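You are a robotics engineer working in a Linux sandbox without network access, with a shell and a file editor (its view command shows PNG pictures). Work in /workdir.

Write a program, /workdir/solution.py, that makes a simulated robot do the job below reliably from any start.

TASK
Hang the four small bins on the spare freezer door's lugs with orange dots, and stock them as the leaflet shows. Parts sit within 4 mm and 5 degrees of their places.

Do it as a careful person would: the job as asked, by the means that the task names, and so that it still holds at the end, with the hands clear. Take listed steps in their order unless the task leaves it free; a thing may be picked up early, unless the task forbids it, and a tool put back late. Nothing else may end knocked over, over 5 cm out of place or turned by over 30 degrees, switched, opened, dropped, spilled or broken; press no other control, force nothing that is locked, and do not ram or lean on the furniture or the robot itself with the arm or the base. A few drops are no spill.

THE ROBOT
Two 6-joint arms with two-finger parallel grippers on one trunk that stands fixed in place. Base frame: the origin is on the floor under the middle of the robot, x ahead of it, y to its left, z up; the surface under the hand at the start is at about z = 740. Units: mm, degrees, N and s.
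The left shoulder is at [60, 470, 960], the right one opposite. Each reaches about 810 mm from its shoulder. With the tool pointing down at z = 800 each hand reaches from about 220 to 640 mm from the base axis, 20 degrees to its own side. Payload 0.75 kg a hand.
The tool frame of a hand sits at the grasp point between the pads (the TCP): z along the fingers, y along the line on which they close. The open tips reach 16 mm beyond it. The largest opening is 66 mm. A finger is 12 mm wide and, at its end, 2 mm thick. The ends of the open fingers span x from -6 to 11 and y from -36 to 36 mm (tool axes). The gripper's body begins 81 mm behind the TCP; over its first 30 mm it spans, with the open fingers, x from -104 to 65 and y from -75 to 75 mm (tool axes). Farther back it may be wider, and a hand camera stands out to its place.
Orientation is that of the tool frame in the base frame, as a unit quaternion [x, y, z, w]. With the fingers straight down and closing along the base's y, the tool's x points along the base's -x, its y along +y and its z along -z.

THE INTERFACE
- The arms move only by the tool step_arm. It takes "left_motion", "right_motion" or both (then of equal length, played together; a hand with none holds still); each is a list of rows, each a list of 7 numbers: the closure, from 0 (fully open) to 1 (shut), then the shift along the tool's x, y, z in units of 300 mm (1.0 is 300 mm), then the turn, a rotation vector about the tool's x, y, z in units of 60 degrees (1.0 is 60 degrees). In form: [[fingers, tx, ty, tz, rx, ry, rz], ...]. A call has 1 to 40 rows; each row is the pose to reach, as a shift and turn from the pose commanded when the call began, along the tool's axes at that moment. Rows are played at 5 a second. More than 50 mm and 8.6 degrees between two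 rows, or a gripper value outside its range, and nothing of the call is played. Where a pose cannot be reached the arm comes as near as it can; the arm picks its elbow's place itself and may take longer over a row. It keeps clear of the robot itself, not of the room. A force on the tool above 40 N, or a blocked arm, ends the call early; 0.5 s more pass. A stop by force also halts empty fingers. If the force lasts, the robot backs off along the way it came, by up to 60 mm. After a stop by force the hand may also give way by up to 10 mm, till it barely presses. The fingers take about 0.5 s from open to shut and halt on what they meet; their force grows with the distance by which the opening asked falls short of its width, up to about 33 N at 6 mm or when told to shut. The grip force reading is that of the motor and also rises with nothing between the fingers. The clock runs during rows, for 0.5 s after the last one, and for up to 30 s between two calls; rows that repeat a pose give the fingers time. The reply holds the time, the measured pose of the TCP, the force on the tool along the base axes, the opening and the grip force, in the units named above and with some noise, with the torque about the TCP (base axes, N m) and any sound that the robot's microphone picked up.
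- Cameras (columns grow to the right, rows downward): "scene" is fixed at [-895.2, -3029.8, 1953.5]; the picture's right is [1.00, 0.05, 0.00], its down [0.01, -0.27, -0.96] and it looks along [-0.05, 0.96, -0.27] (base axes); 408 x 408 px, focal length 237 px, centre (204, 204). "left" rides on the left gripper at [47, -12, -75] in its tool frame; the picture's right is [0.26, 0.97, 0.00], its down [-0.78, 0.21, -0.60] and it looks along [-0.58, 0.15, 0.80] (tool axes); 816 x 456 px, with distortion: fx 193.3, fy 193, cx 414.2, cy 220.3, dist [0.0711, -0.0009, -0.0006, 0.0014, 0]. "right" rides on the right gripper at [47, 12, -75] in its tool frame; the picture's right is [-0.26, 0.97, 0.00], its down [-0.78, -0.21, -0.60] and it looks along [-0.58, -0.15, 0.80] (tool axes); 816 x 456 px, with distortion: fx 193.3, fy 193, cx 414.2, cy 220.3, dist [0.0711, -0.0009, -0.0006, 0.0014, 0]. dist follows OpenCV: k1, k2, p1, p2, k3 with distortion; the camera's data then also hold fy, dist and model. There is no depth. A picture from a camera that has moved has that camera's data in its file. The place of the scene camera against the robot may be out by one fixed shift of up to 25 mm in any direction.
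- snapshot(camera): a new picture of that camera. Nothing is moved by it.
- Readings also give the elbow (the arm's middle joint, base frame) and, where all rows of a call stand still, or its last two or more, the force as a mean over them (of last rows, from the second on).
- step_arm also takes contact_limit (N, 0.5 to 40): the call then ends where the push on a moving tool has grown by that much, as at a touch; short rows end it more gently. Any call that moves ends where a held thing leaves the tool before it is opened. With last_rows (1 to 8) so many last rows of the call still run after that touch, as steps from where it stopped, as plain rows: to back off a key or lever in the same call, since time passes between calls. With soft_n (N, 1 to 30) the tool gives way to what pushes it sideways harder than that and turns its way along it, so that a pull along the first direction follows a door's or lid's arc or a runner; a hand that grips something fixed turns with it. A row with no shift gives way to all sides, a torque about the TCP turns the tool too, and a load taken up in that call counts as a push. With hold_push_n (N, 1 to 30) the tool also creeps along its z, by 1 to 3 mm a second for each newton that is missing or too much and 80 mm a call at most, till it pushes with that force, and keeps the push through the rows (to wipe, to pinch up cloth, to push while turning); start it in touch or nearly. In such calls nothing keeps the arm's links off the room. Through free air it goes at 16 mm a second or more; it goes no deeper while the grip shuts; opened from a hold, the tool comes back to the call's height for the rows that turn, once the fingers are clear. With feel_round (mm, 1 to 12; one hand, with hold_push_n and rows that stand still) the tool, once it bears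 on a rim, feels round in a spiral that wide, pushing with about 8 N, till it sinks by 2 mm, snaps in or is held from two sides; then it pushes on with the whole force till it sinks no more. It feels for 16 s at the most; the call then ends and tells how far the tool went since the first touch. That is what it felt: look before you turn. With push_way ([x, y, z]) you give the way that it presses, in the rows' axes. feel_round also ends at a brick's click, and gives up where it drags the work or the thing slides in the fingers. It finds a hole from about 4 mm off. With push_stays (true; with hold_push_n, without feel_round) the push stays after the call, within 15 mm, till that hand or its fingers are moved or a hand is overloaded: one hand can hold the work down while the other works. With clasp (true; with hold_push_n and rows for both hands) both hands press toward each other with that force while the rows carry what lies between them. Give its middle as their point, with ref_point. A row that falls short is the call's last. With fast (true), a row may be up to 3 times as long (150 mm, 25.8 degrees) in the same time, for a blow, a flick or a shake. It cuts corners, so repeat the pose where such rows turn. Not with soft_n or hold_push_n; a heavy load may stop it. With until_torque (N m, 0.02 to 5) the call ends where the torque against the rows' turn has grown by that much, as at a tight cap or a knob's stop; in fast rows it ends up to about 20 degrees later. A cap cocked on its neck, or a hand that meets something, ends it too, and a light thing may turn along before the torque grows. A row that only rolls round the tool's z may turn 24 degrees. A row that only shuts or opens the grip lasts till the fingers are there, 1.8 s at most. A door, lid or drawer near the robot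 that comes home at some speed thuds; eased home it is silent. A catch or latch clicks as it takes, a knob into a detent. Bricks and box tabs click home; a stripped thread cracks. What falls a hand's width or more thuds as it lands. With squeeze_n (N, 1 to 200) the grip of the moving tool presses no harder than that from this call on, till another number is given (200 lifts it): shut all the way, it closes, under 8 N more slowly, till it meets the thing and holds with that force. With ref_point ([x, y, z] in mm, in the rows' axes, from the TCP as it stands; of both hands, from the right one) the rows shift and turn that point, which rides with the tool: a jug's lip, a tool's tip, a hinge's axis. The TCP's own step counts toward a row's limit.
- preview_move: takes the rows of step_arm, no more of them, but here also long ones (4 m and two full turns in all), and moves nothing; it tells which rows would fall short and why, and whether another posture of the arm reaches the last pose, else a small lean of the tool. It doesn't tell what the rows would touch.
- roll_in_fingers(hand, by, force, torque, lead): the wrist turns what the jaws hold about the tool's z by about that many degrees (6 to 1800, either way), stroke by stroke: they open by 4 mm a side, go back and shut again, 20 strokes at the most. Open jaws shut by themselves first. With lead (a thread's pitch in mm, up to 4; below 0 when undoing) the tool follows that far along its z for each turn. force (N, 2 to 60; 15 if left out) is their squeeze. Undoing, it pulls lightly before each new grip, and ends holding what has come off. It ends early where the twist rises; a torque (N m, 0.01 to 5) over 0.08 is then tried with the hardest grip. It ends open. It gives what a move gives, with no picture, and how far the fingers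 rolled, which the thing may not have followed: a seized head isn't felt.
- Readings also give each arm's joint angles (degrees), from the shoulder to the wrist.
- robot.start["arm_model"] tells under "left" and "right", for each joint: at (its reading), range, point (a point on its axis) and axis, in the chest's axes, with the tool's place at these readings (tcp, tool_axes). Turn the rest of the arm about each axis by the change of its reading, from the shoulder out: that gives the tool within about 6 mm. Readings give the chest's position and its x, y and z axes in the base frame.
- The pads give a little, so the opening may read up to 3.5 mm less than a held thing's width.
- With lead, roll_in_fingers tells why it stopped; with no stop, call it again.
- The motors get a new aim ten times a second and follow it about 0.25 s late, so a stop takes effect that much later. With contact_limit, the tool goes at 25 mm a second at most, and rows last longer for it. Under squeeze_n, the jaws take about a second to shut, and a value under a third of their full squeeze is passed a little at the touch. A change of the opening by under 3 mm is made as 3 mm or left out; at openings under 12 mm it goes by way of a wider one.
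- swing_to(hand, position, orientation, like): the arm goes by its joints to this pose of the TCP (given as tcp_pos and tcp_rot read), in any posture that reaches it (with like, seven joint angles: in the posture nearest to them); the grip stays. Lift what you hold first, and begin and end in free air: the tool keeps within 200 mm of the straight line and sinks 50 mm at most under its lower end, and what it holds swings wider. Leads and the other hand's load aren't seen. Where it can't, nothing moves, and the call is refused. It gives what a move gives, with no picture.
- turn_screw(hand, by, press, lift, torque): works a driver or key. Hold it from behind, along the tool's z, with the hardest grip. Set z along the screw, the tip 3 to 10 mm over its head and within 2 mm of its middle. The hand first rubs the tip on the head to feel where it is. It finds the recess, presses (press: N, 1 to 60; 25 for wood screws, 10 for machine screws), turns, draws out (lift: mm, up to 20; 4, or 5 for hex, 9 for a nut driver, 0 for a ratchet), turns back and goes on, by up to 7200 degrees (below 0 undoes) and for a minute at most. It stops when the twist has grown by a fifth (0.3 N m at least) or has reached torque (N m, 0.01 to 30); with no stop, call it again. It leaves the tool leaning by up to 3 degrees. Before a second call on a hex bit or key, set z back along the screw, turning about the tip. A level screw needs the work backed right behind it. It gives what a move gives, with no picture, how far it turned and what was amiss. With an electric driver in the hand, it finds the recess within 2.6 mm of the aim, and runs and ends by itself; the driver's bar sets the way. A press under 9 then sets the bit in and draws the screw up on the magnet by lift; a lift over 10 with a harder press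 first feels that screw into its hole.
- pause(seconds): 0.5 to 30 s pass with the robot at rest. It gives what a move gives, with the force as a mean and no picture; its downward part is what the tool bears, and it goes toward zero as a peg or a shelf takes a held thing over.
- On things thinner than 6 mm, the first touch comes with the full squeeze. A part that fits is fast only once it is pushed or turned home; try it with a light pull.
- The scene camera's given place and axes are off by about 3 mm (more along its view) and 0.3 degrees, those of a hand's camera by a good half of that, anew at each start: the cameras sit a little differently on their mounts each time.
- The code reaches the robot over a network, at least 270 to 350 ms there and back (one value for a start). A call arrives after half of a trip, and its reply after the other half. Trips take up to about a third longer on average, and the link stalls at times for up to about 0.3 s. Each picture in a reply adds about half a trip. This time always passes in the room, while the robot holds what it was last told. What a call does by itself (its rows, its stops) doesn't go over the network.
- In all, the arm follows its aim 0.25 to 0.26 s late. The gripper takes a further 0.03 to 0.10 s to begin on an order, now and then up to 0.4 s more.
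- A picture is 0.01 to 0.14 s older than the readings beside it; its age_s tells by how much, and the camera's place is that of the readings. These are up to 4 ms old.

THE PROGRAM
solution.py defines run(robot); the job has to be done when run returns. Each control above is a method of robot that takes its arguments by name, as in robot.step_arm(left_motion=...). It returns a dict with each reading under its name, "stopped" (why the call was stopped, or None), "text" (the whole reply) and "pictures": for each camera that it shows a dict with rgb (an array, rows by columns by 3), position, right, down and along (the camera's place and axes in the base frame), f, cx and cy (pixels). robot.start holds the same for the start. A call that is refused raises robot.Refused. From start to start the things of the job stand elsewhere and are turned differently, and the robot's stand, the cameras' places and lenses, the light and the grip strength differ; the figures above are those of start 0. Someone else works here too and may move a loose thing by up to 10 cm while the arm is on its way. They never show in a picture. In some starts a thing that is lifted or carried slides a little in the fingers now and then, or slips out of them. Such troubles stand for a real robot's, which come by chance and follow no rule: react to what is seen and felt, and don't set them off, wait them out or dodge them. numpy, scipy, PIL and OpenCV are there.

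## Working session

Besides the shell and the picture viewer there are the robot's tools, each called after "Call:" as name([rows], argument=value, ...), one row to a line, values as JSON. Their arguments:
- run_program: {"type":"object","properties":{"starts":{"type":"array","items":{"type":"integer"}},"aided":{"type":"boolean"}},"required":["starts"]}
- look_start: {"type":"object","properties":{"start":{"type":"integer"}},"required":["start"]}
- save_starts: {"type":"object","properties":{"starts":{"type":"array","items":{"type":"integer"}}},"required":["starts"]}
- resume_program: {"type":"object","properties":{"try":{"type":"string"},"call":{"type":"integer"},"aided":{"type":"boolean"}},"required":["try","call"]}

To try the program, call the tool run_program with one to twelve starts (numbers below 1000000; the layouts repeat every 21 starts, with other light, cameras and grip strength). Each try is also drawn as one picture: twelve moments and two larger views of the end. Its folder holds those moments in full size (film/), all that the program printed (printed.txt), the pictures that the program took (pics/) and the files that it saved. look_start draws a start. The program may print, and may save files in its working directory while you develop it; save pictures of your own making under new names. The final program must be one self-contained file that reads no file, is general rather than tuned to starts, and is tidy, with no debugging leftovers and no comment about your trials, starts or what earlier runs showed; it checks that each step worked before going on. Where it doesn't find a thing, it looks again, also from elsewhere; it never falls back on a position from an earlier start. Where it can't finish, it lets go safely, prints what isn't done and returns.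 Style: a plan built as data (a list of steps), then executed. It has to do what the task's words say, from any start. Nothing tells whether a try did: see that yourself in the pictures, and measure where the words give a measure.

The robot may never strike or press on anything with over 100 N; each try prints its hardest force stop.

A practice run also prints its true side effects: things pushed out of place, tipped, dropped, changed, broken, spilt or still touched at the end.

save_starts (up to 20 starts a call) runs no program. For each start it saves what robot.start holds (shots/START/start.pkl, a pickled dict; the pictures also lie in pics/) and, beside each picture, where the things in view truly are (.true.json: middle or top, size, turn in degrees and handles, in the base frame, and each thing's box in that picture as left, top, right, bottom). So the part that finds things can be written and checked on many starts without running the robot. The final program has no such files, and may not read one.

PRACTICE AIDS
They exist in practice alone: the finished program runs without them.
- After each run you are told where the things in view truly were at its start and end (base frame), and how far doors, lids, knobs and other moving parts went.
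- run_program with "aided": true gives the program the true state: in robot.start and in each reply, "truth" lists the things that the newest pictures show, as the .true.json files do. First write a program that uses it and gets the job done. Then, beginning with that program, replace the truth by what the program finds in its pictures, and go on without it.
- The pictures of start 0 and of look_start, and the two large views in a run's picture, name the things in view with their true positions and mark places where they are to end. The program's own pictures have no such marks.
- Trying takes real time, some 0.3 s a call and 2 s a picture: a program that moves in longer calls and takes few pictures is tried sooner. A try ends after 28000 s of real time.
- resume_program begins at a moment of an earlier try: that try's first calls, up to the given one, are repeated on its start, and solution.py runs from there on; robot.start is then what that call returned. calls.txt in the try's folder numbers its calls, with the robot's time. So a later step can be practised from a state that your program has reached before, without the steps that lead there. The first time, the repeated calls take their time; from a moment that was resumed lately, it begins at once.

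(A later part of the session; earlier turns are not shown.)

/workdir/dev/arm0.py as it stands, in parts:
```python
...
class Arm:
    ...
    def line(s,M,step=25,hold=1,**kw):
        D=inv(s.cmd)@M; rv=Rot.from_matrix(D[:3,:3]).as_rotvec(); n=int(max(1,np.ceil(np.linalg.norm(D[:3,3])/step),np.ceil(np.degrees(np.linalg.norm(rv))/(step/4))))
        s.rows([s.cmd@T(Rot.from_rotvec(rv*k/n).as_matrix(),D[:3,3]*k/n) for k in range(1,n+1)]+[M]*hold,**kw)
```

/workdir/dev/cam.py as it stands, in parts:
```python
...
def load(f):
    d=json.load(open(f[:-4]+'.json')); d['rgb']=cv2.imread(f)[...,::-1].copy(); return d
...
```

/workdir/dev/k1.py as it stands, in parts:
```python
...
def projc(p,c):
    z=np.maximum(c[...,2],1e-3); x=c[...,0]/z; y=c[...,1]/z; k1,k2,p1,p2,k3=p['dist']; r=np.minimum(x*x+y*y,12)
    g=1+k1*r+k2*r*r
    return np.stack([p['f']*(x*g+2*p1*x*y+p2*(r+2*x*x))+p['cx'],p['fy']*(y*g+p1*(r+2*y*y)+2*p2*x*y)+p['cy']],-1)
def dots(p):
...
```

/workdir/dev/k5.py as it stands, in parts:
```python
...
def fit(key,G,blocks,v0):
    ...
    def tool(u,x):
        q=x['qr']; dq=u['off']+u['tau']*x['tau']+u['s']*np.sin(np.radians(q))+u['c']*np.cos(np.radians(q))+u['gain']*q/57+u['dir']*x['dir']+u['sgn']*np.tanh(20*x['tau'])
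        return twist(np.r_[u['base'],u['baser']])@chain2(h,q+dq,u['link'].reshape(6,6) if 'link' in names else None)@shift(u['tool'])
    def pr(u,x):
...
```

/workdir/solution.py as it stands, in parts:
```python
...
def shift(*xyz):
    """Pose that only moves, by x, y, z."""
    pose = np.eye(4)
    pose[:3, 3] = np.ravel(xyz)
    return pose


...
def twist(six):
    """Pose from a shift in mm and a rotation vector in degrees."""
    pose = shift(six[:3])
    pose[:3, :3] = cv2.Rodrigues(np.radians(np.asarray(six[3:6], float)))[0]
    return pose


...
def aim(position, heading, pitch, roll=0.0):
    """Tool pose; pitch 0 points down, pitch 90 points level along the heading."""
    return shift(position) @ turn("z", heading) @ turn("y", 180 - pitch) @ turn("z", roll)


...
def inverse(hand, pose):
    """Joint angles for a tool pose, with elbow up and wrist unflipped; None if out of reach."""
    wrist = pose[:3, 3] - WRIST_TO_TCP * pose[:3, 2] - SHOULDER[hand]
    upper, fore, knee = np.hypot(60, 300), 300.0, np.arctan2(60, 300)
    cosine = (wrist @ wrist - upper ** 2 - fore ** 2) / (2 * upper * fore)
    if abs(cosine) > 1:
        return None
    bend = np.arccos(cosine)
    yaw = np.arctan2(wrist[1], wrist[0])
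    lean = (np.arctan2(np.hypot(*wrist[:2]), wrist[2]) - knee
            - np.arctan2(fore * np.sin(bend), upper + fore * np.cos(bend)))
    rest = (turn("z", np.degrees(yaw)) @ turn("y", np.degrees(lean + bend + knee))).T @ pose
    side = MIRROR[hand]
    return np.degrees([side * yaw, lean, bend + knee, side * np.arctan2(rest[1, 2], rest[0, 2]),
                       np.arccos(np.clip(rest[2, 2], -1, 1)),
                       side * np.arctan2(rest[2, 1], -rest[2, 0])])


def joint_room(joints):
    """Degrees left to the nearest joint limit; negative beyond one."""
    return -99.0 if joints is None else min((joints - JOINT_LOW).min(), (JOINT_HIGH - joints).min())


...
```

View /workdir/pics/m.png

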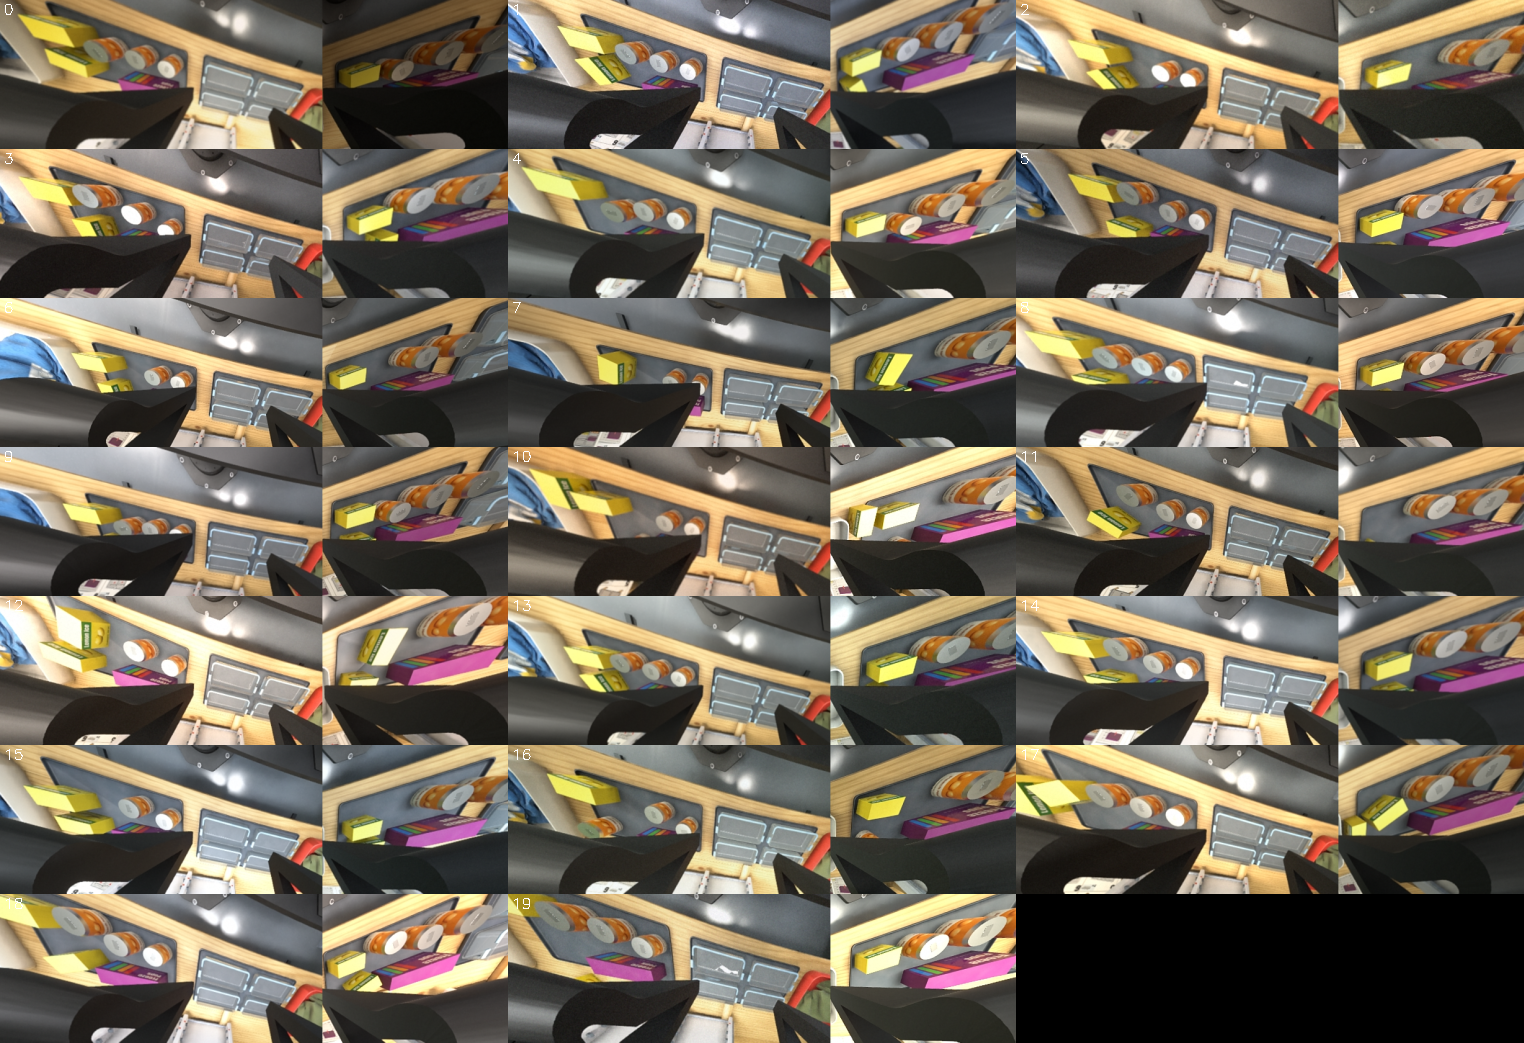

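```bash
cd /workdir/dev; sed -i "s/p\['f'\]\*(x\*g+2\*p1\*x\*y+p2\*(r+2\*x\*x))+p\['cx'\]/&-.5/; s/+2\*p2\*x\*y)+p\['cy'\]/&-.5/" k1.py; grep -n "return np.stack" k1.py; sed -i "s/return twist(np.r_\[u\['base'\],u\['baser'\]\])@/return shift(SHOULDER[h])@twist(np.r_[u['base'],u['baser']])@shift(-SHOULDER[h])@/" k5.py; time python3 k5.py "[['base','baser'],['base','baser','geo'],['base','baser','tau'],['base','baser','link'],['base','baser','gain'],['base','baser','intr']]"
```

```text
13:    return np.stack([p['f']*(x*g+2*p1*x*y+p2*(r+2*x*x))+p['cx']-.5,p['fy']*(y*g+p1*(r+2*y*y)+2*p2*x*y)+p['cy']-.5],-1)
['base', 'baser']
  (1, 'left') 109 0.22 0.13 122 [-5.94  1.13  0.9 ] [ 0.1   0.17 -0.01]
  (1, 'right') 36 0.18 0.16 46 [-19.22  -0.82   2.17] [ 0.48 -0.09 -0.04]
  (7, 'left') 102 0.12 0.12 61 [ 1.19 -3.79  0.23] [ 0.26 -0.14 -0.02]
  (7, 'right') 66 0.18 0.13 68 [5.61 2.91 0.73] [-0.23  0.11  0.02]
  (10, 'left') 105 0.2 0.18 153 [1.15 0.29 0.35] [0.01 0.04 0.  ]
  (10, 'right') 71 0.14 0.14 53 [0.37 0.67 1.06] [-0.22  0.27  0.01]
['base', 'baser', 'geo']
  (1, 'left') 109 0.21 0.11 119 [-5.65  0.98  0.8 ] [ 0.12  0.18 -0.01] [ 0.22 -0.15  0.   -0.03 -0.03]
  (1, 'right') 36 0.17 0.16 42 [-18.62  -1.65   3.02] [ 0.41  0.04 -0.04] [ 0.64  0.28  0.15 -0.12  0.07]
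  (7, 'left') 102 0.11 0.11 53 [ 1.3  -3.95  0.14] [ 0.29 -0.12 -0.02] [-0.05 -0.25  0.02 -0.01 -0.04]
  (7, 'right') 66 0.18 0.13 66 [5.47 3.35 0.48] [-0.22  0.1   0.02] [-0.21 -0.23 -0.04 -0.02 -0.04]
  (10, 'left') 105 0.16 0.14 99 [1.53 0.27 0.14] [0.07 0.09 0.  ] [-0.06 -0.56  0.15 -0.01 -0.1 ]
  (10, 'right') 71 0.13 0.14 50 [0.55 1.27 0.4 ] [-0.17  0.21  0.01] [-0.02 -0.26 -0.03 -0.02 -0.07]
['base', 'baser', 'tau']
  (1, 'left') 109 0.21 0.13 112 [-6.05  1.33  0.76] [ 0.1   0.15 -0.01] [ 0.   -0.01 -0.01  0.01 -0.06  0.  ]
  (1, 'right') 36 0.17 0.15 42 [-18.83  -0.76   1.67] [ 0.3   0.09 -0.04] [ 0.    0.01 -0.01 -0.22 -0.15  0.  ]
  (7, 'left') 102 0.11 0.12 56 [ 1.18 -3.57  0.22] [ 0.3  -0.08 -0.02] [ 0.   -0.   -0.02 -0.07 -0.01  0.  ]
  (7, 'right') 66 0.17 0.12 61 [5.3  2.9  1.24] [-0.35  0.23  0.02] [-0.   -0.01  0.05 -0.19 -0.02  0.  ]
  (10, 'left') 105 0.19 0.16 143 [1.44 0.44 0.19] [-0.02  0.01  0.  ] [ 0.    0.01 -0.03  0.02  0.07  0.  ]
  (10, 'right') 71 0.13 0.14 48 [-0.04  0.55  1.81] [-0.18  0.25  0.01] [ 0.   -0.   -0.   -0.04  0.14  0.  ]
['base', 'baser', 'link']
  (1, 'left') 109 0.2 0.09 95 [-6.61  0.8   0.59] [ 0.1   0.17 -0.01]
  (1, 'right') 36 0.13 0.12 29 [-17.22  -1.82   1.35] [ 0.3  -0.01 -0.03]
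  (7, 'left') 102 0.1 0.1 45 [ 0.57 -3.38 -0.21] [ 0.24 -0.03 -0.02]
  (7, 'right') 66 0.15 0.1 48 [6.69 1.43 0.07] [-0.06  0.04  0.03]
  (10, 'left') 105 0.15 0.13 94 [ 0.59  1.15 -0.04] [ 0.02 -0.    0.  ]
  (10, 'right') 71 0.12 0.12 40 [ 0.35 -0.11  0.86] [-0.04  0.14  0.01]
['base', 'baser', 'gain']
  (1, 'left') 109 0.21 0.11 110 [-5.99  1.23  0.83] [ 0.09  0.13 -0.01] [ 0.03  0.02  0.06 -0.01  0.05  0.01]
  (1, 'right') 36 0.15 0.13 34 [-18.1   -1.12   1.93] [ 0.29  0.12 -0.04] [-0.03  0.09  0.1   0.08  0.19  0.08]
  (7, 'left') 102 0.11 0.1 50 [ 1.49 -4.25  0.09] [ 0.28 -0.14 -0.02] [0.08 0.07 0.07 0.01 0.07 0.04]
  (7, 'right') 66 0.17 0.11 59 [6.07 3.35 0.8 ] [-0.3   0.2   0.02] [0.07 0.05 0.04 0.09 0.05 0.06]
  (10, 'left') 105 0.16 0.14 100 [1.71 0.39 0.19] [0.04 0.07 0.  ] [0.1  0.16 0.1  0.02 0.02 0.01]
  (10, 'right') 71 0.13 0.14 49 [-0.33  0.33  2.06] [-0.2   0.27  0.01] [-0.01 -0.06 -0.01  0.01 -0.05 -0.  ]
['base', 'baser', 'intr']
  (1, 'left') 109 0.21 0.13 119 [-6.01  1.14  0.89] [ 0.09  0.16 -0.01] [ 0.   -0.17  0.04  0.  ]
  (1, 'right') 36 0.18 0.14 45 [-18.94  -0.93   2.2 ] [ 0.47 -0.05 -0.04] [-0.   -0.15  0.18 -0.  ]
  (7, 'left') 102 0.12 0.1 55 [ 1.45 -3.45  0.19] [ 0.24 -0.15 -0.02] [ 0.    0.21  0.19 -0.  ]
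  (7, 'right') 66 0.17 0.13 63 [5.85 2.4  0.37] [-0.15  0.04  0.02] [0.   0.18 0.26 0.  ]
  (10, 'left') 105 0.2 0.19 147 [1.33 0.45 0.3 ] [0.01 0.02 0.  ] [ 0.    0.24  0.01 -0.  ]
  (10, 'right') 71 0.13 0.14 47 [0.43 0.22 0.54] [-0.14  0.21  0.01] [-0.    0.35  0.12  0.  ]
real	1m58.069s
user	2m12.765s
sys	0m0.131s
```

```bash
cd /workdir/src; cp a_geo.py ../dev/a_geo_old.py; cat > a_geo.py <<'E'
import itertools

import cv2
import numpy as np
from scipy.optimize import least_squares
from scipy.spatial import ConvexHull
from scipy.spatial.transform import Rotation

inv = np.linalg.inv
norm = np.linalg.norm


class Trouble(Exception):
    """A step did not work."""


# ---------------------------------------------------------------- geometry

def shift(*xyz):
    """Pose that only moves, by x, y, z."""
    pose = np.eye(4)
    pose[:3, 3] = np.ravel(xyz)
    return pose


def turn(axis, degrees):
    """Pose (or poses) that only turns about the axis 'x', 'y' or 'z'."""
    k = "xyz".index(axis)
    i, j = (k + 1) % 3, (k + 2) % 3
    cos, sin = np.cos(np.radians(degrees)), np.sin(np.radians(degrees))
    pose = np.zeros(np.shape(degrees) + (4, 4))
    pose[..., k, k] = pose[..., 3, 3] = 1
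    pose[..., i, i], pose[..., i, j], pose[..., j, i], pose[..., j, j] = cos, -sin, sin, cos
    return pose


def twist(six):
    """Pose from a shift in mm and a rotation vector in degrees."""
    pose = shift(six[:3])
    pose[:3, :3] = cv2.Rodrigues(np.radians(np.asarray(six[3:6], float)))[0]
    return pose


def untwist(pose):
    return np.r_[pose[:3, 3], Rotation.from_matrix(pose[:3, :3]).as_rotvec(degrees=True)]


def apply(pose, points):
    """Points carried by a pose, or by each of several poses."""
    moved = np.asarray(points, float) @ np.swapaxes(pose[..., :3, :3], -1, -2)
    return moved + (pose[:3, 3] if pose.ndim == 2 else pose[:, None, :3, 3])


def unit(vectors):
    return vectors / np.maximum(norm(vectors, axis=-1, keepdims=True), 1e-9)


def ramp(value, low, high):
    return np.clip((value - low) / (high - low), 0, 1)


def aim(position, heading, pitch, roll=0.0):
    """Tool pose; pitch 0 points down, pitch 90 points level along the heading."""
    return shift(position) @ turn("z", heading) @ turn("y", 180 - pitch) @ turn("z", roll)


def heading_of(pose):
    return np.degrees(np.arctan2(pose[1, 0], pose[0, 0]))


def tilt_of(pose):
    return np.degrees(np.arccos(np.clip(pose[2, 2], -1, 1)))


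def between(a, b, share):
    return a @ twist(untwist(inv(a) @ b) * share)


# -------------------------------------------------------------- kinematics

SHOULDER = {"left": np.array([60.0, 470, 960]), "right": np.array([60.0, -470, 960])}
MIRROR = {"left": -1, "right": 1}
JOINT_AXES = "zyyzyz"
LINKS = [shift(link) for link in
         [(0, 0, 0), (0, 0, 0), (60, 0, 300), (0, 0, 200), (0, 0, 100), (0, 0, 0)]]
WRIST_TO_TCP = 199.5
JOINT_LOW = np.array([-165, -98, 26, -168, 12, -168])
JOINT_HIGH = np.array([165, 66, 170, 168, 120, 168])


def chain(hand, joints):
    """Frames of the six joints and of the tool, for one or several sets of joint angles."""
    pose, frames = shift(SHOULDER[hand]), []
    for axis, link, angle in zip(JOINT_AXES, LINKS, np.transpose(joints)):
        pose = pose @ link @ turn(axis, angle * MIRROR[hand] if axis == "z" else angle)
        frames.append(pose)
    return frames + [pose @ shift(0, 0, WRIST_TO_TCP)]


def forward(hand, joints):
    return chain(hand, joints)[-1]


def inverse(hand, pose):
    """Joint angles for a tool pose, with elbow up and wrist unflipped; None if out of reach."""
    wrist = pose[:3, 3] - WRIST_TO_TCP * pose[:3, 2] - SHOULDER[hand]
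    upper, fore, knee = np.hypot(60, 300), 300.0, np.arctan2(60, 300)
    cosine = (wrist @ wrist - upper ** 2 - fore ** 2) / (2 * upper * fore)
    if abs(cosine) > 1:
        return None
    bend = np.arccos(cosine)
    yaw = np.arctan2(wrist[1], wrist[0])
    lean = (np.arctan2(np.hypot(*wrist[:2]), wrist[2]) - knee
            - np.arctan2(fore * np.sin(bend), upper + fore * np.cos(bend)))
    rest = (turn("z", np.degrees(yaw)) @ turn("y", np.degrees(lean + bend + knee))).T @ pose
    side = MIRROR[hand]
    return np.degrees([side * yaw, lean, bend + knee, side * np.arctan2(rest[1, 2], rest[0, 2]),
                       np.arccos(np.clip(rest[2, 2], -1, 1)),
                       side * np.arctan2(rest[2, 1], -rest[2, 0])])


def joint_room(joints):
    """Degrees left to the nearest joint limit; negative beyond one."""
    return -99.0 if joints is None else min((joints - JOINT_LOW).min(), (JOINT_HIGH - joints).min())
E
cat > b_solid.py <<'E'
from a_geo import *

# ------------------------------------------------------------------ solids


def spaced(a, b, spacing, ends=False):
    """Points along a line."""
    count = max(1, round(norm(np.subtract(b, a)) / spacing))
    shares = np.linspace(0, 1, count + 1) if ends else (np.arange(count) + 0.5) / count
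    return np.asarray(a) + shares[:, None] * np.subtract(b, a)


class Solid:
    """Convex body round the given corners."""

    def __init__(self, corners):
        self.hull = ConvexHull(np.asarray(corners, float))
        self.corners = self.hull.points[self.hull.vertices]
        self.planes = np.unique(self.hull.equations.round(5), axis=0)

    def moved(self, pose):
        other = object.__new__(Solid)
        other.corners, other.planes = apply(pose, self.corners), self.planes @ inv(pose)
        return other

    def edges(self):
        """Both ends and both face normals of each edge."""
        normals = self.hull.equations[:, :3]
        for face, neighbours in enumerate(self.hull.neighbors):
            for k, other in enumerate(neighbours):
                if other > face and normals[face] @ normals[other] < 0.9999:
                    a, b = self.hull.points[np.delete(self.hull.simplices[face], k)]
                    yield a, b, normals[face], normals[other]

    def skin(self, spacing):
        """Points all over the surface."""
        points = [self.corners] + [spaced(a, b, spacing) for a, b, _, _ in self.edges()]
        for a, b, c in self.hull.points[self.hull.simplices]:
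            count = int(max(norm(b - a), norm(c - a)) / spacing) + 1
            points += [spaced(a + (b - a) * s, a + (c - a) * s, spacing)
                       for s in np.linspace(0, 1, count + 1)[1:]]
        points = np.vstack(points)
        return points[np.unique((points / (0.7 * spacing)).round(), axis=0, return_index=True)[1]]

    def gap(self, points):
        """Distance of the points from the solid (never too large); negative inside."""
        return (points @ self.planes[:, :3].T + self.planes[:, 3]).max(axis=-1)

    def hides(self, eye, points, margin=0.0):
        """Which points lie behind the solid, grown by the margin, as seen from the eye."""
        start = self.planes[:, :3] @ eye + self.planes[:, 3] - margin
        rate = (points - eye) @ self.planes[:, :3].T + 1e-9
        share = -start / rate
        enter = np.where(rate < 0, share, 0).max(axis=-1)
        return np.maximum(enter, 0) < np.where(rate > 0, share, 1).min(axis=-1).clip(max=1)


def block(x, y, z):
    """Box between the given pairs of bounds."""
    return Solid(list(itertools.product(x, y, z)))


def rod(a, b, radius, sides=12):
    """Prism round the line from a to b."""
    across = np.linalg.svd([np.subtract(b, a)])[2][1:]
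    angles = np.arange(sides) * 2 * np.pi / sides
    ring = radius * np.c_[np.cos(angles), np.sin(angles)] @ across
    return Solid(np.vstack([ring + a, ring + b]))


def least_gap(points, solids, far=60.0):
    """Smallest distance between the points and the solids, up to far."""
    points = points.reshape(-1, 3)
    low, high = points.min(axis=0), points.max(axis=0)
    for solid in solids:
        start, end = solid.corners.min(axis=0) - max(far, 0), solid.corners.max(axis=0) + max(far, 0)
        if (start < high).all() and (end > low).all():
            near = points[((points > start) & (points < end)).all(axis=1)]
            if len(near):
                far = min(far, solid.gap(near).min())
    return far


# The hand, in the tool's frame. A finger's y counts outward from the inner face of its tip.
FULL_OPENING = 66.0
FINGER = [Solid([(x, y, z) for xs, ys, z in [((-2, 9), (0, 2.5), 16), ((-16, 19), (4, 20), -39),
                                             ((-21, 21), (6, 26), -60)] for x in xs for y in ys]),
          Solid([(x, y, z) for xs, z in [((0, 19), -39), ((0, 28), -46), ((-21, 28), -60),
                                         ((-21, 21), -81)] for x in xs for y in (6, 26)])]
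PALM = [block((-30, 30), (-75, 75), (-111, -81)), block((30, 66), (-34, 34), (-110, -68)),
        block((-104, -30), (-24, 24), (-145, -88)), block((-38, 38), (-36, 36), (-225, -111))]
FINGER_SKIN = np.vstack([part.skin(7) for part in FINGER])
PALM_SKIN = np.vstack([part.skin(17) for part in PALM])
FOREARM_SKIN = rod((0, 0, 0), (0, 0, 100), 40, 6).skin(35)


def finger_poses(opening):
    return [shift(0, side * opening / 2, 0) @ np.diag([1.0, side, 1, 1]) for side in (1, -1)]


def hand_skin(opening):
    return np.vstack([apply(pose, FINGER_SKIN) for pose in finger_poses(opening)] + [PALM_SKIN])
E
cat > ../dev/t1.py <<'E'
import sys; sys.path.insert(0,'../src')
from b_solid import *
import pickle
from k1 import projc
print(len(FINGER_SKIN),len(PALM_SKIN),len(hand_skin(10)))
D,V=pickle.load(open('k2.pkl','rb')); F=pickle.load(open('f1.pkl','rb'))
o=[]
for h,k in (('left',0),('right',0),('left',2),('right',3)):
    x=D[10,h][1][0]; w,im=F[h,k]; mt=x['mt']; p=x['p']; im=im.copy()
    uv=np.stack(np.meshgrid(np.arange(816),np.arange(456)),-1).reshape(-1,1,2).astype(float)+.5
    n=cv2.undistortPoints(uv,np.array([[p['f'],0,p['cx']],[0,p['fy'],p['cy']],[0,0,1]]),p['dist']).reshape(-1,2)
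    P=apply(mt,np.c_[n,np.ones(len(n))]*300); m=np.zeros(len(P),bool)
    for fp in finger_poses(w):
        for f in FINGER: m|=f.moved(fp).hides(mt[:3,3],P,1.0)
    m=m.reshape(456,816).astype(np.uint8); im[cv2.morphologyEx(m,cv2.MORPH_GRADIENT,np.ones((2,2)))>0]=(255,0,0); o.append(im[...,::-1])
cv2.imwrite('../pics/m.png',np.vstack([np.hstack(o[:2]),np.hstack(o[2:])]))
E
cd ../dev; python3 t1.py
```

```text
436 588 1460
```

View /workdir/pics/m.png

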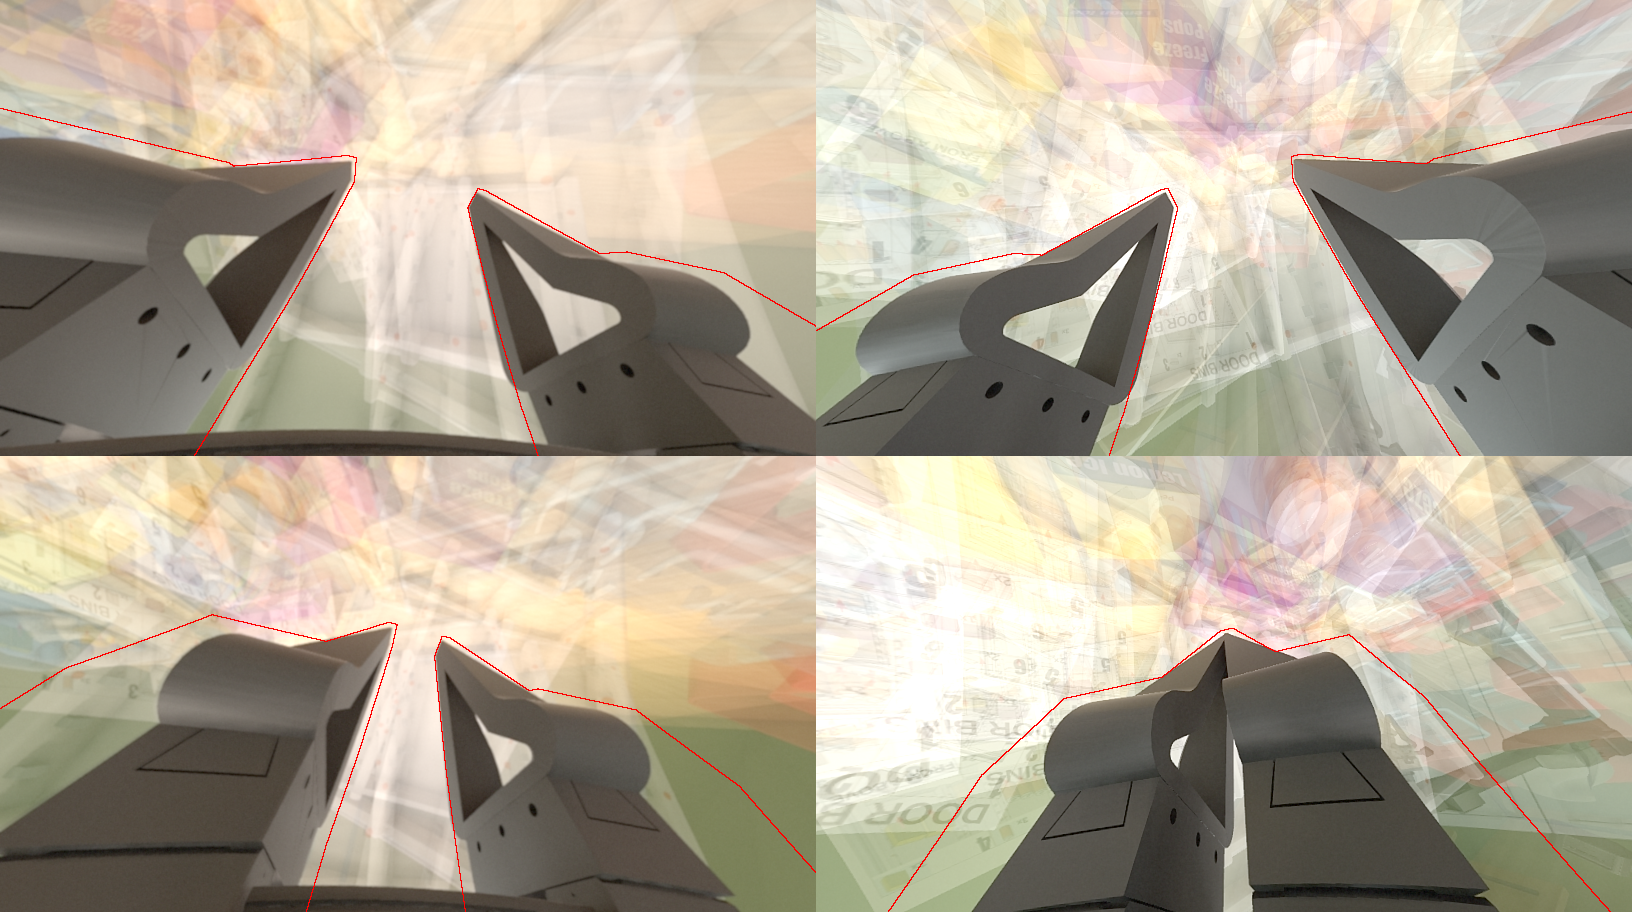

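```bash
cd /workdir/src; python3 - <<'E'
t=open('b_solid.py').read()
a=t.index('FINGER = ['); b=t.index('PALM = [')
t=t[:a]+'''FINGER = [Solid([(x, y, z) for xs, ys, z in [((-2, 9), (0, 2.5), 16), ((-16, 18), (4.5, 19), -39),
                                             ((-20, 19), (6.5, 24), -60)] for x in xs for y in ys]),
          Solid([(x, y, z) for xs, z in [((0, 18), -41), ((0, 25), -49), ((-20, 25), -57),
                                         ((-20, 19), -81)] for x in xs for y in (6.5, 24)])]
'''+t[b:]
t=t.replace("FINGER_SKIN = np.vstack([part.skin(7) for part in FINGER])","FINGER_SKIN = np.vstack([FINGER[0].skin(8), FINGER[1].skin(16)])")
open('b_solid.py','w').write(t)
E
cat > d_view.py <<'E'
from b_solid import *

# ---------------------------------------------------------------- pictures

CLEAR_ROWS = 420    # the hand's body hides the rows below


def eye_pose(picture):
    left, _, right = np.linalg.svd(np.c_[picture["right"], picture["down"], picture["along"]])
    pose = shift(picture["position"])
    pose[:3, :3] = left @ right
    return pose


def sample(image, pixels):
    """Values of an image between its pixels."""
    grid = pixels.reshape(-1, 2).astype(np.float32)
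    grid = np.pad(grid, ((0, -len(grid) % 512 or 512), (0, 0))).reshape(-1, 512, 2)
    values = cv2.remap(image, grid, None, cv2.INTER_LINEAR, borderMode=cv2.BORDER_REPLICATE)
    values = values.reshape((-1,) + image.shape[2:])[:pixels.size // 2]
    return values.reshape(pixels.shape[:-1] + image.shape[2:])


class View:
    """A picture of a hand camera, placed by the calibration of its arm."""

    def __init__(self, picture, calibration, opening):
        self.rgb, self.calibration, self.opening = picture["rgb"], calibration, opening
        self.focus = np.array([picture["f"], picture["fy"]])
        self.centre = np.array([picture["cx"], picture["cy"]]) - 0.5
        self.distortion = np.asarray(picture["dist"], float)
        self.joints = inverse(calibration.hand, eye_pose(picture) @ inv(calibration.mount))
        self.dots, self.whites = self.find_dots()

    @property
    def tool(self):
        return self.calibration.tool(self.joints)

    @property
    def pose(self):
        return self.calibration.camera(self.joints)

    def pixels(self, local):
        """Pixels of points in the camera's frame; far outside for points it cannot see."""
        depth = np.maximum(local[..., 2], 1e-3)
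        x, y = local[..., 0] / depth, local[..., 1] / depth
        k1, k2, p1, p2, _ = self.distortion
        r = np.minimum(x * x + y * y, 12)
        gain = 1 + r * (k1 + k2 * r)
        bent = np.stack([x * gain + 2 * p1 * x * y + p2 * (r + 2 * x * x),
                         y * gain + 2 * p2 * x * y + p1 * (r + 2 * y * y)], axis=-1)
        return np.clip(bent, -20, 20) * self.focus + self.centre

    def project(self, points):
        return self.pixels(apply(inv(self.pose), points))

    def rays(self, pixels):
        """Directions of pixels in the camera's frame."""
        bent = (pixels - self.centre) / self.focus
        straight = bent
        for _ in range(12):
            seen = (self.pixels(np.c_[straight, np.ones(len(bent))]) - self.centre) / self.focus
            straight = straight + 0.6 * (bent - seen)
        return unit(np.c_[straight, np.ones(len(bent))])

    def shows(self, points, solids=(), margin=1.5):
        """Which points are in the picture, clear of the fingers and in front of the solids."""
        u, v = np.moveaxis(self.project(points), -1, 0)
        seen = (u > 3) & (u < self.rgb.shape[1] - 4) & (v > 3) & (v < CLEAR_ROWS)
        eye, tool = self.pose[:3, 3], self.tool
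        fingers = [part.moved(tool @ pose) for pose in finger_poses(self.opening) for part in FINGER]
        for solid in fingers + list(solids):
            seen[seen] = ~solid.hides(eye, points[seen], margin)
        return seen

    def find_dots(self):
        """Middles of the orange spots that lie on a pale ground, and the colours of that ground."""
        image = cv2.GaussianBlur(self.rgb[:CLEAR_ROWS].astype(np.float32), (0, 0), 0.6) + 1
        red, green, blue = np.moveaxis(image, -1, 0)
        orange = (red > 1.3 * green) & (red > 1.4 * blue) & (red > 30) & (green > 0.8 * blue)
        _, labels, boxes, _ = cv2.connectedComponentsWithStats(orange.astype(np.uint8))
        dots, whites = [], []
        for label, (x, y, wide, high, area) in enumerate(boxes):
            if not (max(3, 0.35 * wide * high) < area < 1500 and 4 < x < image.shape[1] - wide - 4
                    and 4 < y < CLEAR_ROWS - high - 4):
                continue
            window = np.s_[y - 4:y + high + 4, x - 4:x + wide + 4]
            spot = (labels[window] == label).astype(np.uint8)
            near, around = (cv2.dilate(spot, np.ones((size, size))) > 0 for size in (5, 7))
            ground = image[window][around & ~near]
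            white = np.median(ground, axis=0)
            if white[2] < 0.7 * white[0] or (ground.max(axis=1) < 0.35 * white.max()).mean() > 0.02:
                continue
            strength = (image[window] / white) @ [1, -0.5, -0.5]
            weights = ramp(strength / np.percentile(strength[spot > 0], 75), 0.15, 0.85) * near
            if weights.sum() > 1:
                dots.append([np.average(axis, weights=weights) for axis in np.mgrid[window][::-1]])
                whites.append(white)
        return np.reshape(dots, (-1, 2)), np.reshape(whites, (-1, 3))
E
cat > e_cal.py <<'E'
from d_view import *

# ------------------------------------------------------------- calibration

# The door's frame: origin on the table under the middle rib's front, x into the door.
LUG_HEIGHTS = 95.0 + 45.0 * np.arange(8)
DOT_SIDES = np.array([(209.5, 4.7), (-4.7, -209.5)])    # left column, right column
DOT_SITES = np.array([[[(0, y, z) for y in sides] for z in LUG_HEIGHTS] for sides in DOT_SIDES])
TABLE = 740.0


class Calibration:
    """How an arm differs from its readings: joint zeros, shoulder pose and camera mount."""

    SPREAD = np.array([1.5, 0.4, 0.4, 4, 4, 4, 20, 20, 8, 0.3, 0.3, 2, 1.5, 1.5, 1.5, 0.2, 0.2, 0.2])

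    def __init__(self, hand, mount):
        self.hand, self.mount = hand, mount
        self.white = np.ones(3)
        self.expected = np.zeros(18)
        self.adopt(self.expected)

    def adopt(self, values):
        self.values, self.zeros = values, values[:6]
        self.base = shift(SHOULDER[self.hand]) @ twist(values[6:12]) @ shift(-SHOULDER[self.hand])
        self.eye = self.mount @ twist(values[12:])

    def frames(self, joints):
        return [self.base @ frame for frame in chain(self.hand, joints + self.zeros)]

    def tool(self, joints):
        return self.base @ forward(self.hand, joints + self.zeros)

    def camera(self, joints):
        return self.tool(joints) @ self.eye

    def joints(self, tool):
        """The readings at which the tool truly has this pose; None if out of reach."""
        angles = inverse(self.hand, inv(self.base) @ tool)
        return None if angles is None else angles - self.zeros

    def guesses(self, views, count=6):
        """Likely sets of values, each with the door's pose and the dots' levels that go with it."""
        joints = np.array([view.joints for view in views for _ in view.dots])
        if len(joints) < 12:
            return []
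        rays = np.vstack([view.rays(view.dots) for view in views])
        read = forward(self.hand, joints)
        places, found = np.arange(-60.0, 300, 6), []
        for wrist in itertools.product(np.linspace(-7.5, 7.5, 7), repeat=3):
            tools = forward(self.hand, joints + np.r_[0, 0, 0, wrist])
            offset = (read - tools)[:, :3, 3].mean(axis=0)
            eyes = tools @ self.mount
            starts, ways = eyes[:, :3, 3] + offset, np.einsum("nij,nj->ni", eyes[:, :3, :3], rays)
            for x in np.arange(570.0, 700, 28):
                hits = starts + ways * ((x - starts[:, 0]) / np.maximum(ways[:, 0], 0.05))[:, None]
                level = np.exp(-((hits[:, 2, None] - TABLE - LUG_HEIGHTS) / 14) ** 2)
                across = hits[:, 1] - places[:, None, None, None] - DOT_SIDES[..., None]
                votes = (np.exp(-(across / 14) ** 2) @ level).clip(max=len(views) / 2).sum(axis=2)
                scores = np.sort(votes, axis=2)[..., -2:].sum(axis=(1, 2))
                best = scores.argmax()
                found.append((scores[best], np.r_[0, 0, 0, wrist, offset, np.zeros(9)],
                              shift(x, places[best], TABLE),
                              np.sort(np.argsort(votes[best], axis=1)[:, -2:], axis=1)))
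        return [guess[1:] for guess in sorted(found, key=lambda guess: -guess[0])[:count]]

    def refine(self, views, dots, tolerances):
        """Fit the values so that the dots (in the room) fall on their spots; return the matches."""
        pairs = []
        for tolerance in tolerances:
            pairs = [(view, dot, spot) for view in views for dot, spot in match(view, dots, tolerance)]
            if len(pairs) < 10:
                return []
            joints = np.array([view.joints for view, _, _ in pairs])
            points = dots[[dot for _, dot, _ in pairs]]
            spots = np.array([view.dots[spot] for view, _, spot in pairs])

            def misses(values):
                self.adopt(values)
                eyes = self.camera(joints)
                local = np.einsum("nji,nj->ni", eyes[:, :3, :3], points - eyes[:, :3, 3])
                miss = (views[0].pixels(local) - spots).ravel() / (0.1 + tolerance / 20)
                return np.r_[miss / (1 + (miss / 2) ** 2) ** 0.25,
                             (values - self.expected) / self.SPREAD]

            self.adopt(least_squares(misses, self.values, x_scale=self.SPREAD, max_nfev=12).x)
        self.white = np.median([view.whites[spot] for view, _, spot in pairs], axis=0)
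        return pairs

    def settle(self, views, door=None):
        """Calibrate on views of the door; return its pose and the two dotted levels a column."""
        results = []
        for values, seen, levels in self.guesses(views):
            pose = seen if door is None else door
            values[6:9] += pose[:3, 3] - seen[:3, 3]
            self.expected = np.r_[np.zeros(6), values[6:]]
            self.adopt(values)
            pairs = self.refine(views, dots_of(pose, levels), (18, 12, 7, 4, 2, 1))
            if len({dot for _, dot, _ in pairs}) >= 7:
                results.append((len(pairs), self.values, self.expected, self.white, pose, levels))
        count, values, self.expected, self.white, pose, levels = max(
            results, key=lambda result: result[0], default=(0, np.zeros(18), np.zeros(18)) + (None,) * 3)
        self.adopt(values)
        if count < 30:
            raise Trouble(f"the {self.hand} camera does not find the door's orange dots")
        return pose, levels


def dots_of(door, levels):
    return apply(door, np.vstack([sites[rows] for sites, rows in zip(DOT_SITES, levels)]).reshape(-1, 3))


def match(view, dots, tolerance):
    """Index pairs of dots and the spots of a picture that lie within the tolerance of them."""
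    if not len(view.dots):
        return []
    apart = norm(view.project(dots)[:, None] - view.dots, axis=2)
    return [(dot, spot) for dot, spot in enumerate(apart.argmin(axis=1))
            if apart[dot, spot] < tolerance and apart[:, spot].argmin() == dot]
E
cat > ../dev/t2.py <<'E'
import sys,time; sys.path.insert(0,'../src')
from e_cal import *
import pickle
np.set_printoptions(suppress=True,precision=2,linewidth=170)
def tcp(r,h):
    M=shift(r[h+'_tcp_pos']); M[:3,:3]=Rotation.from_quat(r[h+'_tcp_rot']).as_matrix(); return M
if __name__=='__main__':
  out={}
  for s in (1,7,10):
    st,l=pickle.load(open(f'../runs/008_start{s}/log.pkl','rb')); door=None
    for h in ('left','right'):
        c=Calibration(h,inv(tcp(st,h))@eye_pose(st['pictures'][h]))
        t=time.time(); V=[View(sn['pictures'][h],c,r[h+'_grip_width']) for hh,qc,r,sn in l if hh==h]; t1=time.time()
        try: door,lv=c.settle(V,door)
        except Trouble as e: print(e); continue
        print(s,h,round(t1-t,1),round(time.time()-t1,1),door[:3,3],lv.tolist(),sum(len(match(v,dots_of(door,lv),1)) for v in V),c.values,c.white)
        door=shift(626,166 if s==10 else 116,740); c.expected[6:9]=0; c.settle(V,door); out[s,h]=c
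  pickle.dump(out,open('cal8.pkl','wb'))
E
cd ../dev; python3 t2.py
```

```text
1 left 0.2 1.8 [626. 114. 740.] [[0, 4], [1, 5]] 114 [ 0.13 -0.05  0.01 -1.18 -1.78 -0.66 -5.87 -0.81  0.44  0.09  0.1  -0.23  0.66  0.1  -2.17  0.11 -0.02 -0.02] [193.8  187.73 193.35]
1 right 0.1 1.6 [626. 116. 740.] [[0, 4], [1, 5]] 46 [ -0.54   0.56  -0.49   3.33  -3.94   1.5  -18.96  -0.09   1.63   0.42   0.01  -0.96   0.08   2.48  -1.92   0.01   0.14   0.11] [163.22 160.75 170.03]
7 left 0.2 1.7 [626. 120. 740.] [[0, 4], [1, 5]] 110 [ 0.24  0.19 -0.21 -2.44  1.13 -4.63  1.37  0.17  0.05  0.27 -0.14 -0.42 -0.18 -0.18  1.21 -0.07  0.13  0.11] [182.14 176.99 172.  ]
7 right 0.2 1.9 [626. 116. 740.] [[0, 4], [1, 5]] 71 [ 0.27 -0.25  0.24 -2.58  1.37  0.25  5.8   3.44  0.04 -0.16  0.06  0.49 -0.73  0.32  0.45 -0.02 -0.1  -0.06] [204.9  205.26 198.9 ]
10 left 0.2 2.1 [626. 168. 740.] [[0, 4], [1, 5]] 117 [-0.03  0.   -0.01  0.17  0.11 -0.78  1.31  2.16 -0.01  0.01  0.01  0.05  0.42  0.13 -3.2   0.07  0.06  0.04] [199.11 176.82 159.23]
10 right 0.2 2.1 [626. 166. 740.] [[0, 4], [1, 5]] 80 [ 0.08 -0.29  0.08 -0.88  0.25 -1.1   0.53  1.13  0.71 -0.16  0.23  0.14 -0.11 -0.27  0.13  0.06 -0.03 -0.02] [209.53 198.93 188.25]
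```

```bash
cd /workdir/dev; cat > t3.py <<'E'
from t2 import *
C=pickle.load(open('cal8.pkl','rb')); st=pickle.load(open('../shots/1/start.pkl','rb'))
rng=np.random.default_rng(0)
obst=[block((590,800),(-200,450),(700,1240)),block((300,900),(-900,1000),(700,885)),block((-200,200),(-600,600),(600,850))]
door=shift(626,130,740); dots=dots_of(door,np.array([[0,4],[1,5]]))
goods=[block((476,524),(-120,50),(744,842))]
work={'left':[aim((605,y,z),0,p) for y in (92,190) for z,p in ((830,45),(1040,58))]+[aim((630,y,870),-30,38) for y in (166,280)]+[aim((620,223,1050),-30,50,70)],
      'right':[aim((620,y,910),45,55,-50) for y in (-33,50,80)]}
tab={'left':[aim((450,y,810),0,30) for y in (-30,330)],'right':[aim((x,y,820),10,20) for x,y in ((400,-230),(550,-200),(400,0))]}
gx,gy=np.meshgrid(np.arange(360,700,20.),np.arange(-330,600,20.)); G=np.c_[gx.ravel(),gy.ravel(),gx.ravel()*0+820]; G=G[(G[:,0]<580)|(G[:,1]<-130)]
for h,sg in (('left',1),('right',-1)):
    c=Calibration(h,C[10,h].mount); v=View(st['pictures'][h],c,0); sk=hand_skin(0)
    def jac(f):
        c.adopt(np.zeros(18)); f0=f(); J=[]
        for i in range(18):
            e=np.zeros(18); e[i]=c.SPREAD[i]*.01; c.adopt(e); J.append((f()-f0)/.01)
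        c.adopt(np.zeros(18)); return np.array(J).T
    W=[]
    for w,Ms in ((1,work[h]),(0.4,tab[h])):
      for M in Ms:
        q=c.joints(M)
        if q is None: print('unreach',M[:3,3]); continue
        W.append(w*jac(lambda:apply(c.camera(q),apply(inv(c.mount),[[0,0,0],[0,0,60],[0,60,0]])).ravel()))
    W=np.vstack(W); cand=[]
    while len(cand)<900:
        p=np.array([rng.uniform(280,560),rng.uniform(-60,450) if sg>0 else rng.uniform(-350,150),rng.uniform(900,1200)]).round(-1)
        a=(np.array([np.degrees(np.arctan2(130-p[1],680-p[0]))+rng.uniform(-45,45),rng.uniform(15,100),rng.uniform(-100,100)])/5).round()*5
        M=aim(p,*a); q=c.joints(M)
        if joint_room(q)<8 or abs(q[3])>120 or abs(q[5])>130 or least_gap(apply(M,sk),obst)<35: continue
        v.joints=q; ok=v.shows(dots,goods)
        for d in ([6,0,0],[-6,0,0],[0,6,0],[0,-6,0]):
            c.adopt(np.r_[np.zeros(15),d]); ok&=v.shows(dots,goods)
        c.adopt(np.zeros(18)); e=v.pose[:3,3]-dots; ok&=(norm(e,axis=1)<480)&(-unit(e)[:,0]>0.55)
        if ok.sum()<3: continue
        J=jac(lambda:v.project(dots[ok]).ravel())/0.2
        eg=v.pose[:3,3]-G; cov=v.shows(G)&(norm(eg,axis=1)<520)&(unit(eg)[:,2]>0.45)
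        cand.append((np.r_[p,a],q,J.T@J,ok.sum(),cov))
    def cost(S): return np.sqrt(np.trace(W@inv(np.eye(18)+sum(cand[i][2] for i in S))@W.T)/len(W)*3)
    S=[]
    for k in range(9): S.append(min(range(len(cand)),key=lambda i:cost(S+[i])-0.03*cand[i][3]+(i in S)))
    for it in range(2):
        for k in range(9): S[k]=min(range(len(cand)),key=lambda i:cost(S[:k]+S[k+1:]+[i])-0.008*cand[i][3]-0.0003*cand[i][4].sum()+(i in S[:k]+S[k+1:]))
    cur=inverse(h,tcp(st,h)); order=min(itertools.permutations(S),key=lambda P:sum(np.abs(a-b).max() for a,b in zip([cur]+[cand[i][1] for i in P],[cand[i][1] for i in P]))) if 0 else []
    while S:
        i=min(S,key=lambda i:np.abs(cand[i][1]-cur).max()); S.remove(i); order.append(i); cur=cand[i][1]
    print(h,cost(order))
    for i in order: print(tuple(int(x) for x in cand[i][0]),cand[i][1].round(),cand[i][3],cand[i][4].sum())
E
time python3 t3.py
```

```text
left 0.21409254139750955
(350, 30, 1040, -20, 20, 5) [ 62.  23.  63. -13.  78.  38.] 3 390
(440, 30, 1010, 5, 20, 50) [ 55.  44.  34. -17.  92.   8.] 4 255
(430, 240, 1110, -55, 30, -80) [25. -3. 89. 15. 68. 48.] 5 303
(390, 260, 1090, -55, 45, -85) [ 21. -17. 114.  32.  49.  37.] 5 265
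(450, 290, 990, -70, 30, -70) [ 14.   4. 104.  29.  58.   1.] 4 278
(380, 310, 970, 10, 25, 5) [ 36.  -8. 121. -23.  52.  53.] 4 267
(520, 110, 950, 10, 60, 20) [ 53.  33.  82. -70.  56.  82.] 6 0
(300, 110, 1010, 0, 40, -15) [ 73.   6. 101. -42.  66. 103.] 4 291
(370, 120, 1090, 5, 70, 85) [ 71.   8. 100. -74.  72.  18.] 5 200
unreach [620.  80. 910.]
right 0.2479935892492668
(440, -120, 1030, 85, 25, 80) [36. 20. 72. 20. 72. 27.] 3 320
(400, -60, 1080, 55, 20, 60) [50. 22. 58.  2. 80. 55.] 4 328
(360, 100, 1080, 45, 40, 15) [ 66.  38.  38. -15.  67.  38.] 4 244
(430, 10, 1090, 50, 30, 70) [53. 35. 38. -1. 78. 73.] 5 296
(400, 0, 1090, 25, 40, 35) [ 62.  23.  61. -25.  64.  76.] 6 248
(320, -70, 980, -10, 25, -5) [ 67.  20.  82. -25.  74.  78.] 4 263
(380, -120, 1030, 20, 30, 15) [ 54.   6.  93. -20.  57.  57.] 4 311
(460, -20, 1010, 45, 40, -25) [ 49.  24.  75.  -4.  41. -19.] 4 168
(420, -200, 1000, 60, 55, 90) [ 25.  -3. 122.  70.  30.   0.] 5 192
real	0m20.976s
user	0m21.072s
sys	0m0.048s
```

```bash
cd /workdir/dev; cat > rv.py <<'E'
from t2 import *
def plane(v,o,a,b,w,h,mm,pose=np.eye(4),gamma=1):
    # rectify: image x along a, image y along b from origin o
    i,j=np.meshgrid(np.arange(int(w/mm)),np.arange(int(h/mm))); P=np.array(o)+i[...,None]*mm*np.array(a)+j[...,None]*mm*np.array(b)
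    uv=v.project(apply(pose,P.reshape(-1,3))).reshape(i.shape+(2,)).astype(np.float32)
    im=cv2.remap(v.rgb,uv,None,cv2.INTER_CUBIC)[...,::-1].copy()
    for ax,d,n in ((0,a,w),(1,b,h)):
        k=np.argmax(np.abs(d)); s=d[k]
        for val in range(-1000,2000,10):
            t=(val-o[k])*s
            if 0<=t<n:
                t=int(round(t/mm)); ov=im.copy()
                cv2.line(ov,(t,0) if ax==0 else (0,t),(t,9999) if ax==0 else (9999,t),(0,0,255),1); im=cv2.addWeighted(ov,.3,im,.7,0)
                cv2.putText(im,str(val),(t+1,10) if ax==0 else (0,t-1),0,.35,(0,255,255),1)
    return im
def grid(ims,cols,f='../pics/m.png'):
    H=max(i.shape[0] for i in ims); W=max(i.shape[1] for i in ims); ims=[np.pad(i,((0,H-i.shape[0]+3),(0,W-i.shape[1]+3),(0,0))) for i in ims]
    while len(ims)%cols: ims.append(ims[0]*0)
    cv2.imwrite(f,np.vstack([np.hstack(ims[i:i+cols]) for i in range(0,len(ims),cols)]))
E
cat > t4.py <<'E'
from rv import *
C=pickle.load(open('cal8.pkl','rb')); l=pickle.load(open('../runs/007_start1/log.pkl','rb'))
V=[]
for r,sn in l:
    h=list(sn['pictures'])[0]; v=View(sn['pictures'][h],C[1,h],r[h+'_grip_width']); V.append(v); print(h,v.pose[:3,3],v.pose[:3,2],v.joints)
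grid([cv2.resize(v.rgb[::-1,::-1,::-1],None,fx=.6,fy=.6,interpolation=cv2.INTER_AREA) for v in V],3)
E
python3 t4.py
```

```text
left [348.27 621.7  875.26] [ 0.73 -0.66 -0.19] [ -35.9    16.94  123.68   59.41   54.93 -128.85]
left [381.83 691.6  848.72] [ 0.14 -0.98 -0.11] [ -39.55   35.13   97.9    36.32   85.49 -145.05]
left [412.44 675.18 887.99] [ 0.15 -0.89 -0.44] [ -30.83   27.32   99.69   26.74   71.7  -133.07]
left [414.37 611.02 934.56] [ 0.15 -0.56 -0.81] [ -13.78   15.54  110.67   -0.05   54.14 -103.9 ]
left [367.34 532.14 932.36] [ 0.59  0.15 -0.79] [-11.53  13.52 113.86   0.15  53.23 -11.38]
left [366.76 441.25 951.29] [ 0.6   0.15 -0.79] [  2.74  10.16 114.34   0.08  56.03   2.83]
left [367.81 334.4  931.64] [ 0.6   0.14 -0.79] [ 18.9   15.65 110.58   0.07  54.28  18.84]
left [337.86 334.16 905.51] [ 0.87  0.12 -0.47] [ 23.81   6.13 129.68 -24.73  23.69  44.69]
left [289.37 332.48 860.57] [ 0.98  0.11 -0.19] [  33.1     6.13  147.63 -118.93   26.07  146.4 ]
left [295.54 435.06 908.12] [ 0.96  0.1  -0.26] [  5.3   -8.79 149.56 -92.57   3.29  96.55]
left [294.65 439.84 907.19] [ 0.96  0.1  -0.26] [  4.    -8.76 149.76 -99.39   2.45 102.21]
left [310.14 441.01 879.38] [ 0.95  0.11 -0.29] [   4.      0.32  147.32 -160.08    6.75  162.59]
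left [337.94 399.6  929.4 ] [ 0.5   0.57 -0.65] [   4.25   -5.58  148.46 -100.74    2.55 -179.3 ]
left [342.23 398.57 922.54] [ 0.58  0.62 -0.53] [   7.09   -4.31  147.42 -105.66    9.19  178.2 ]
```

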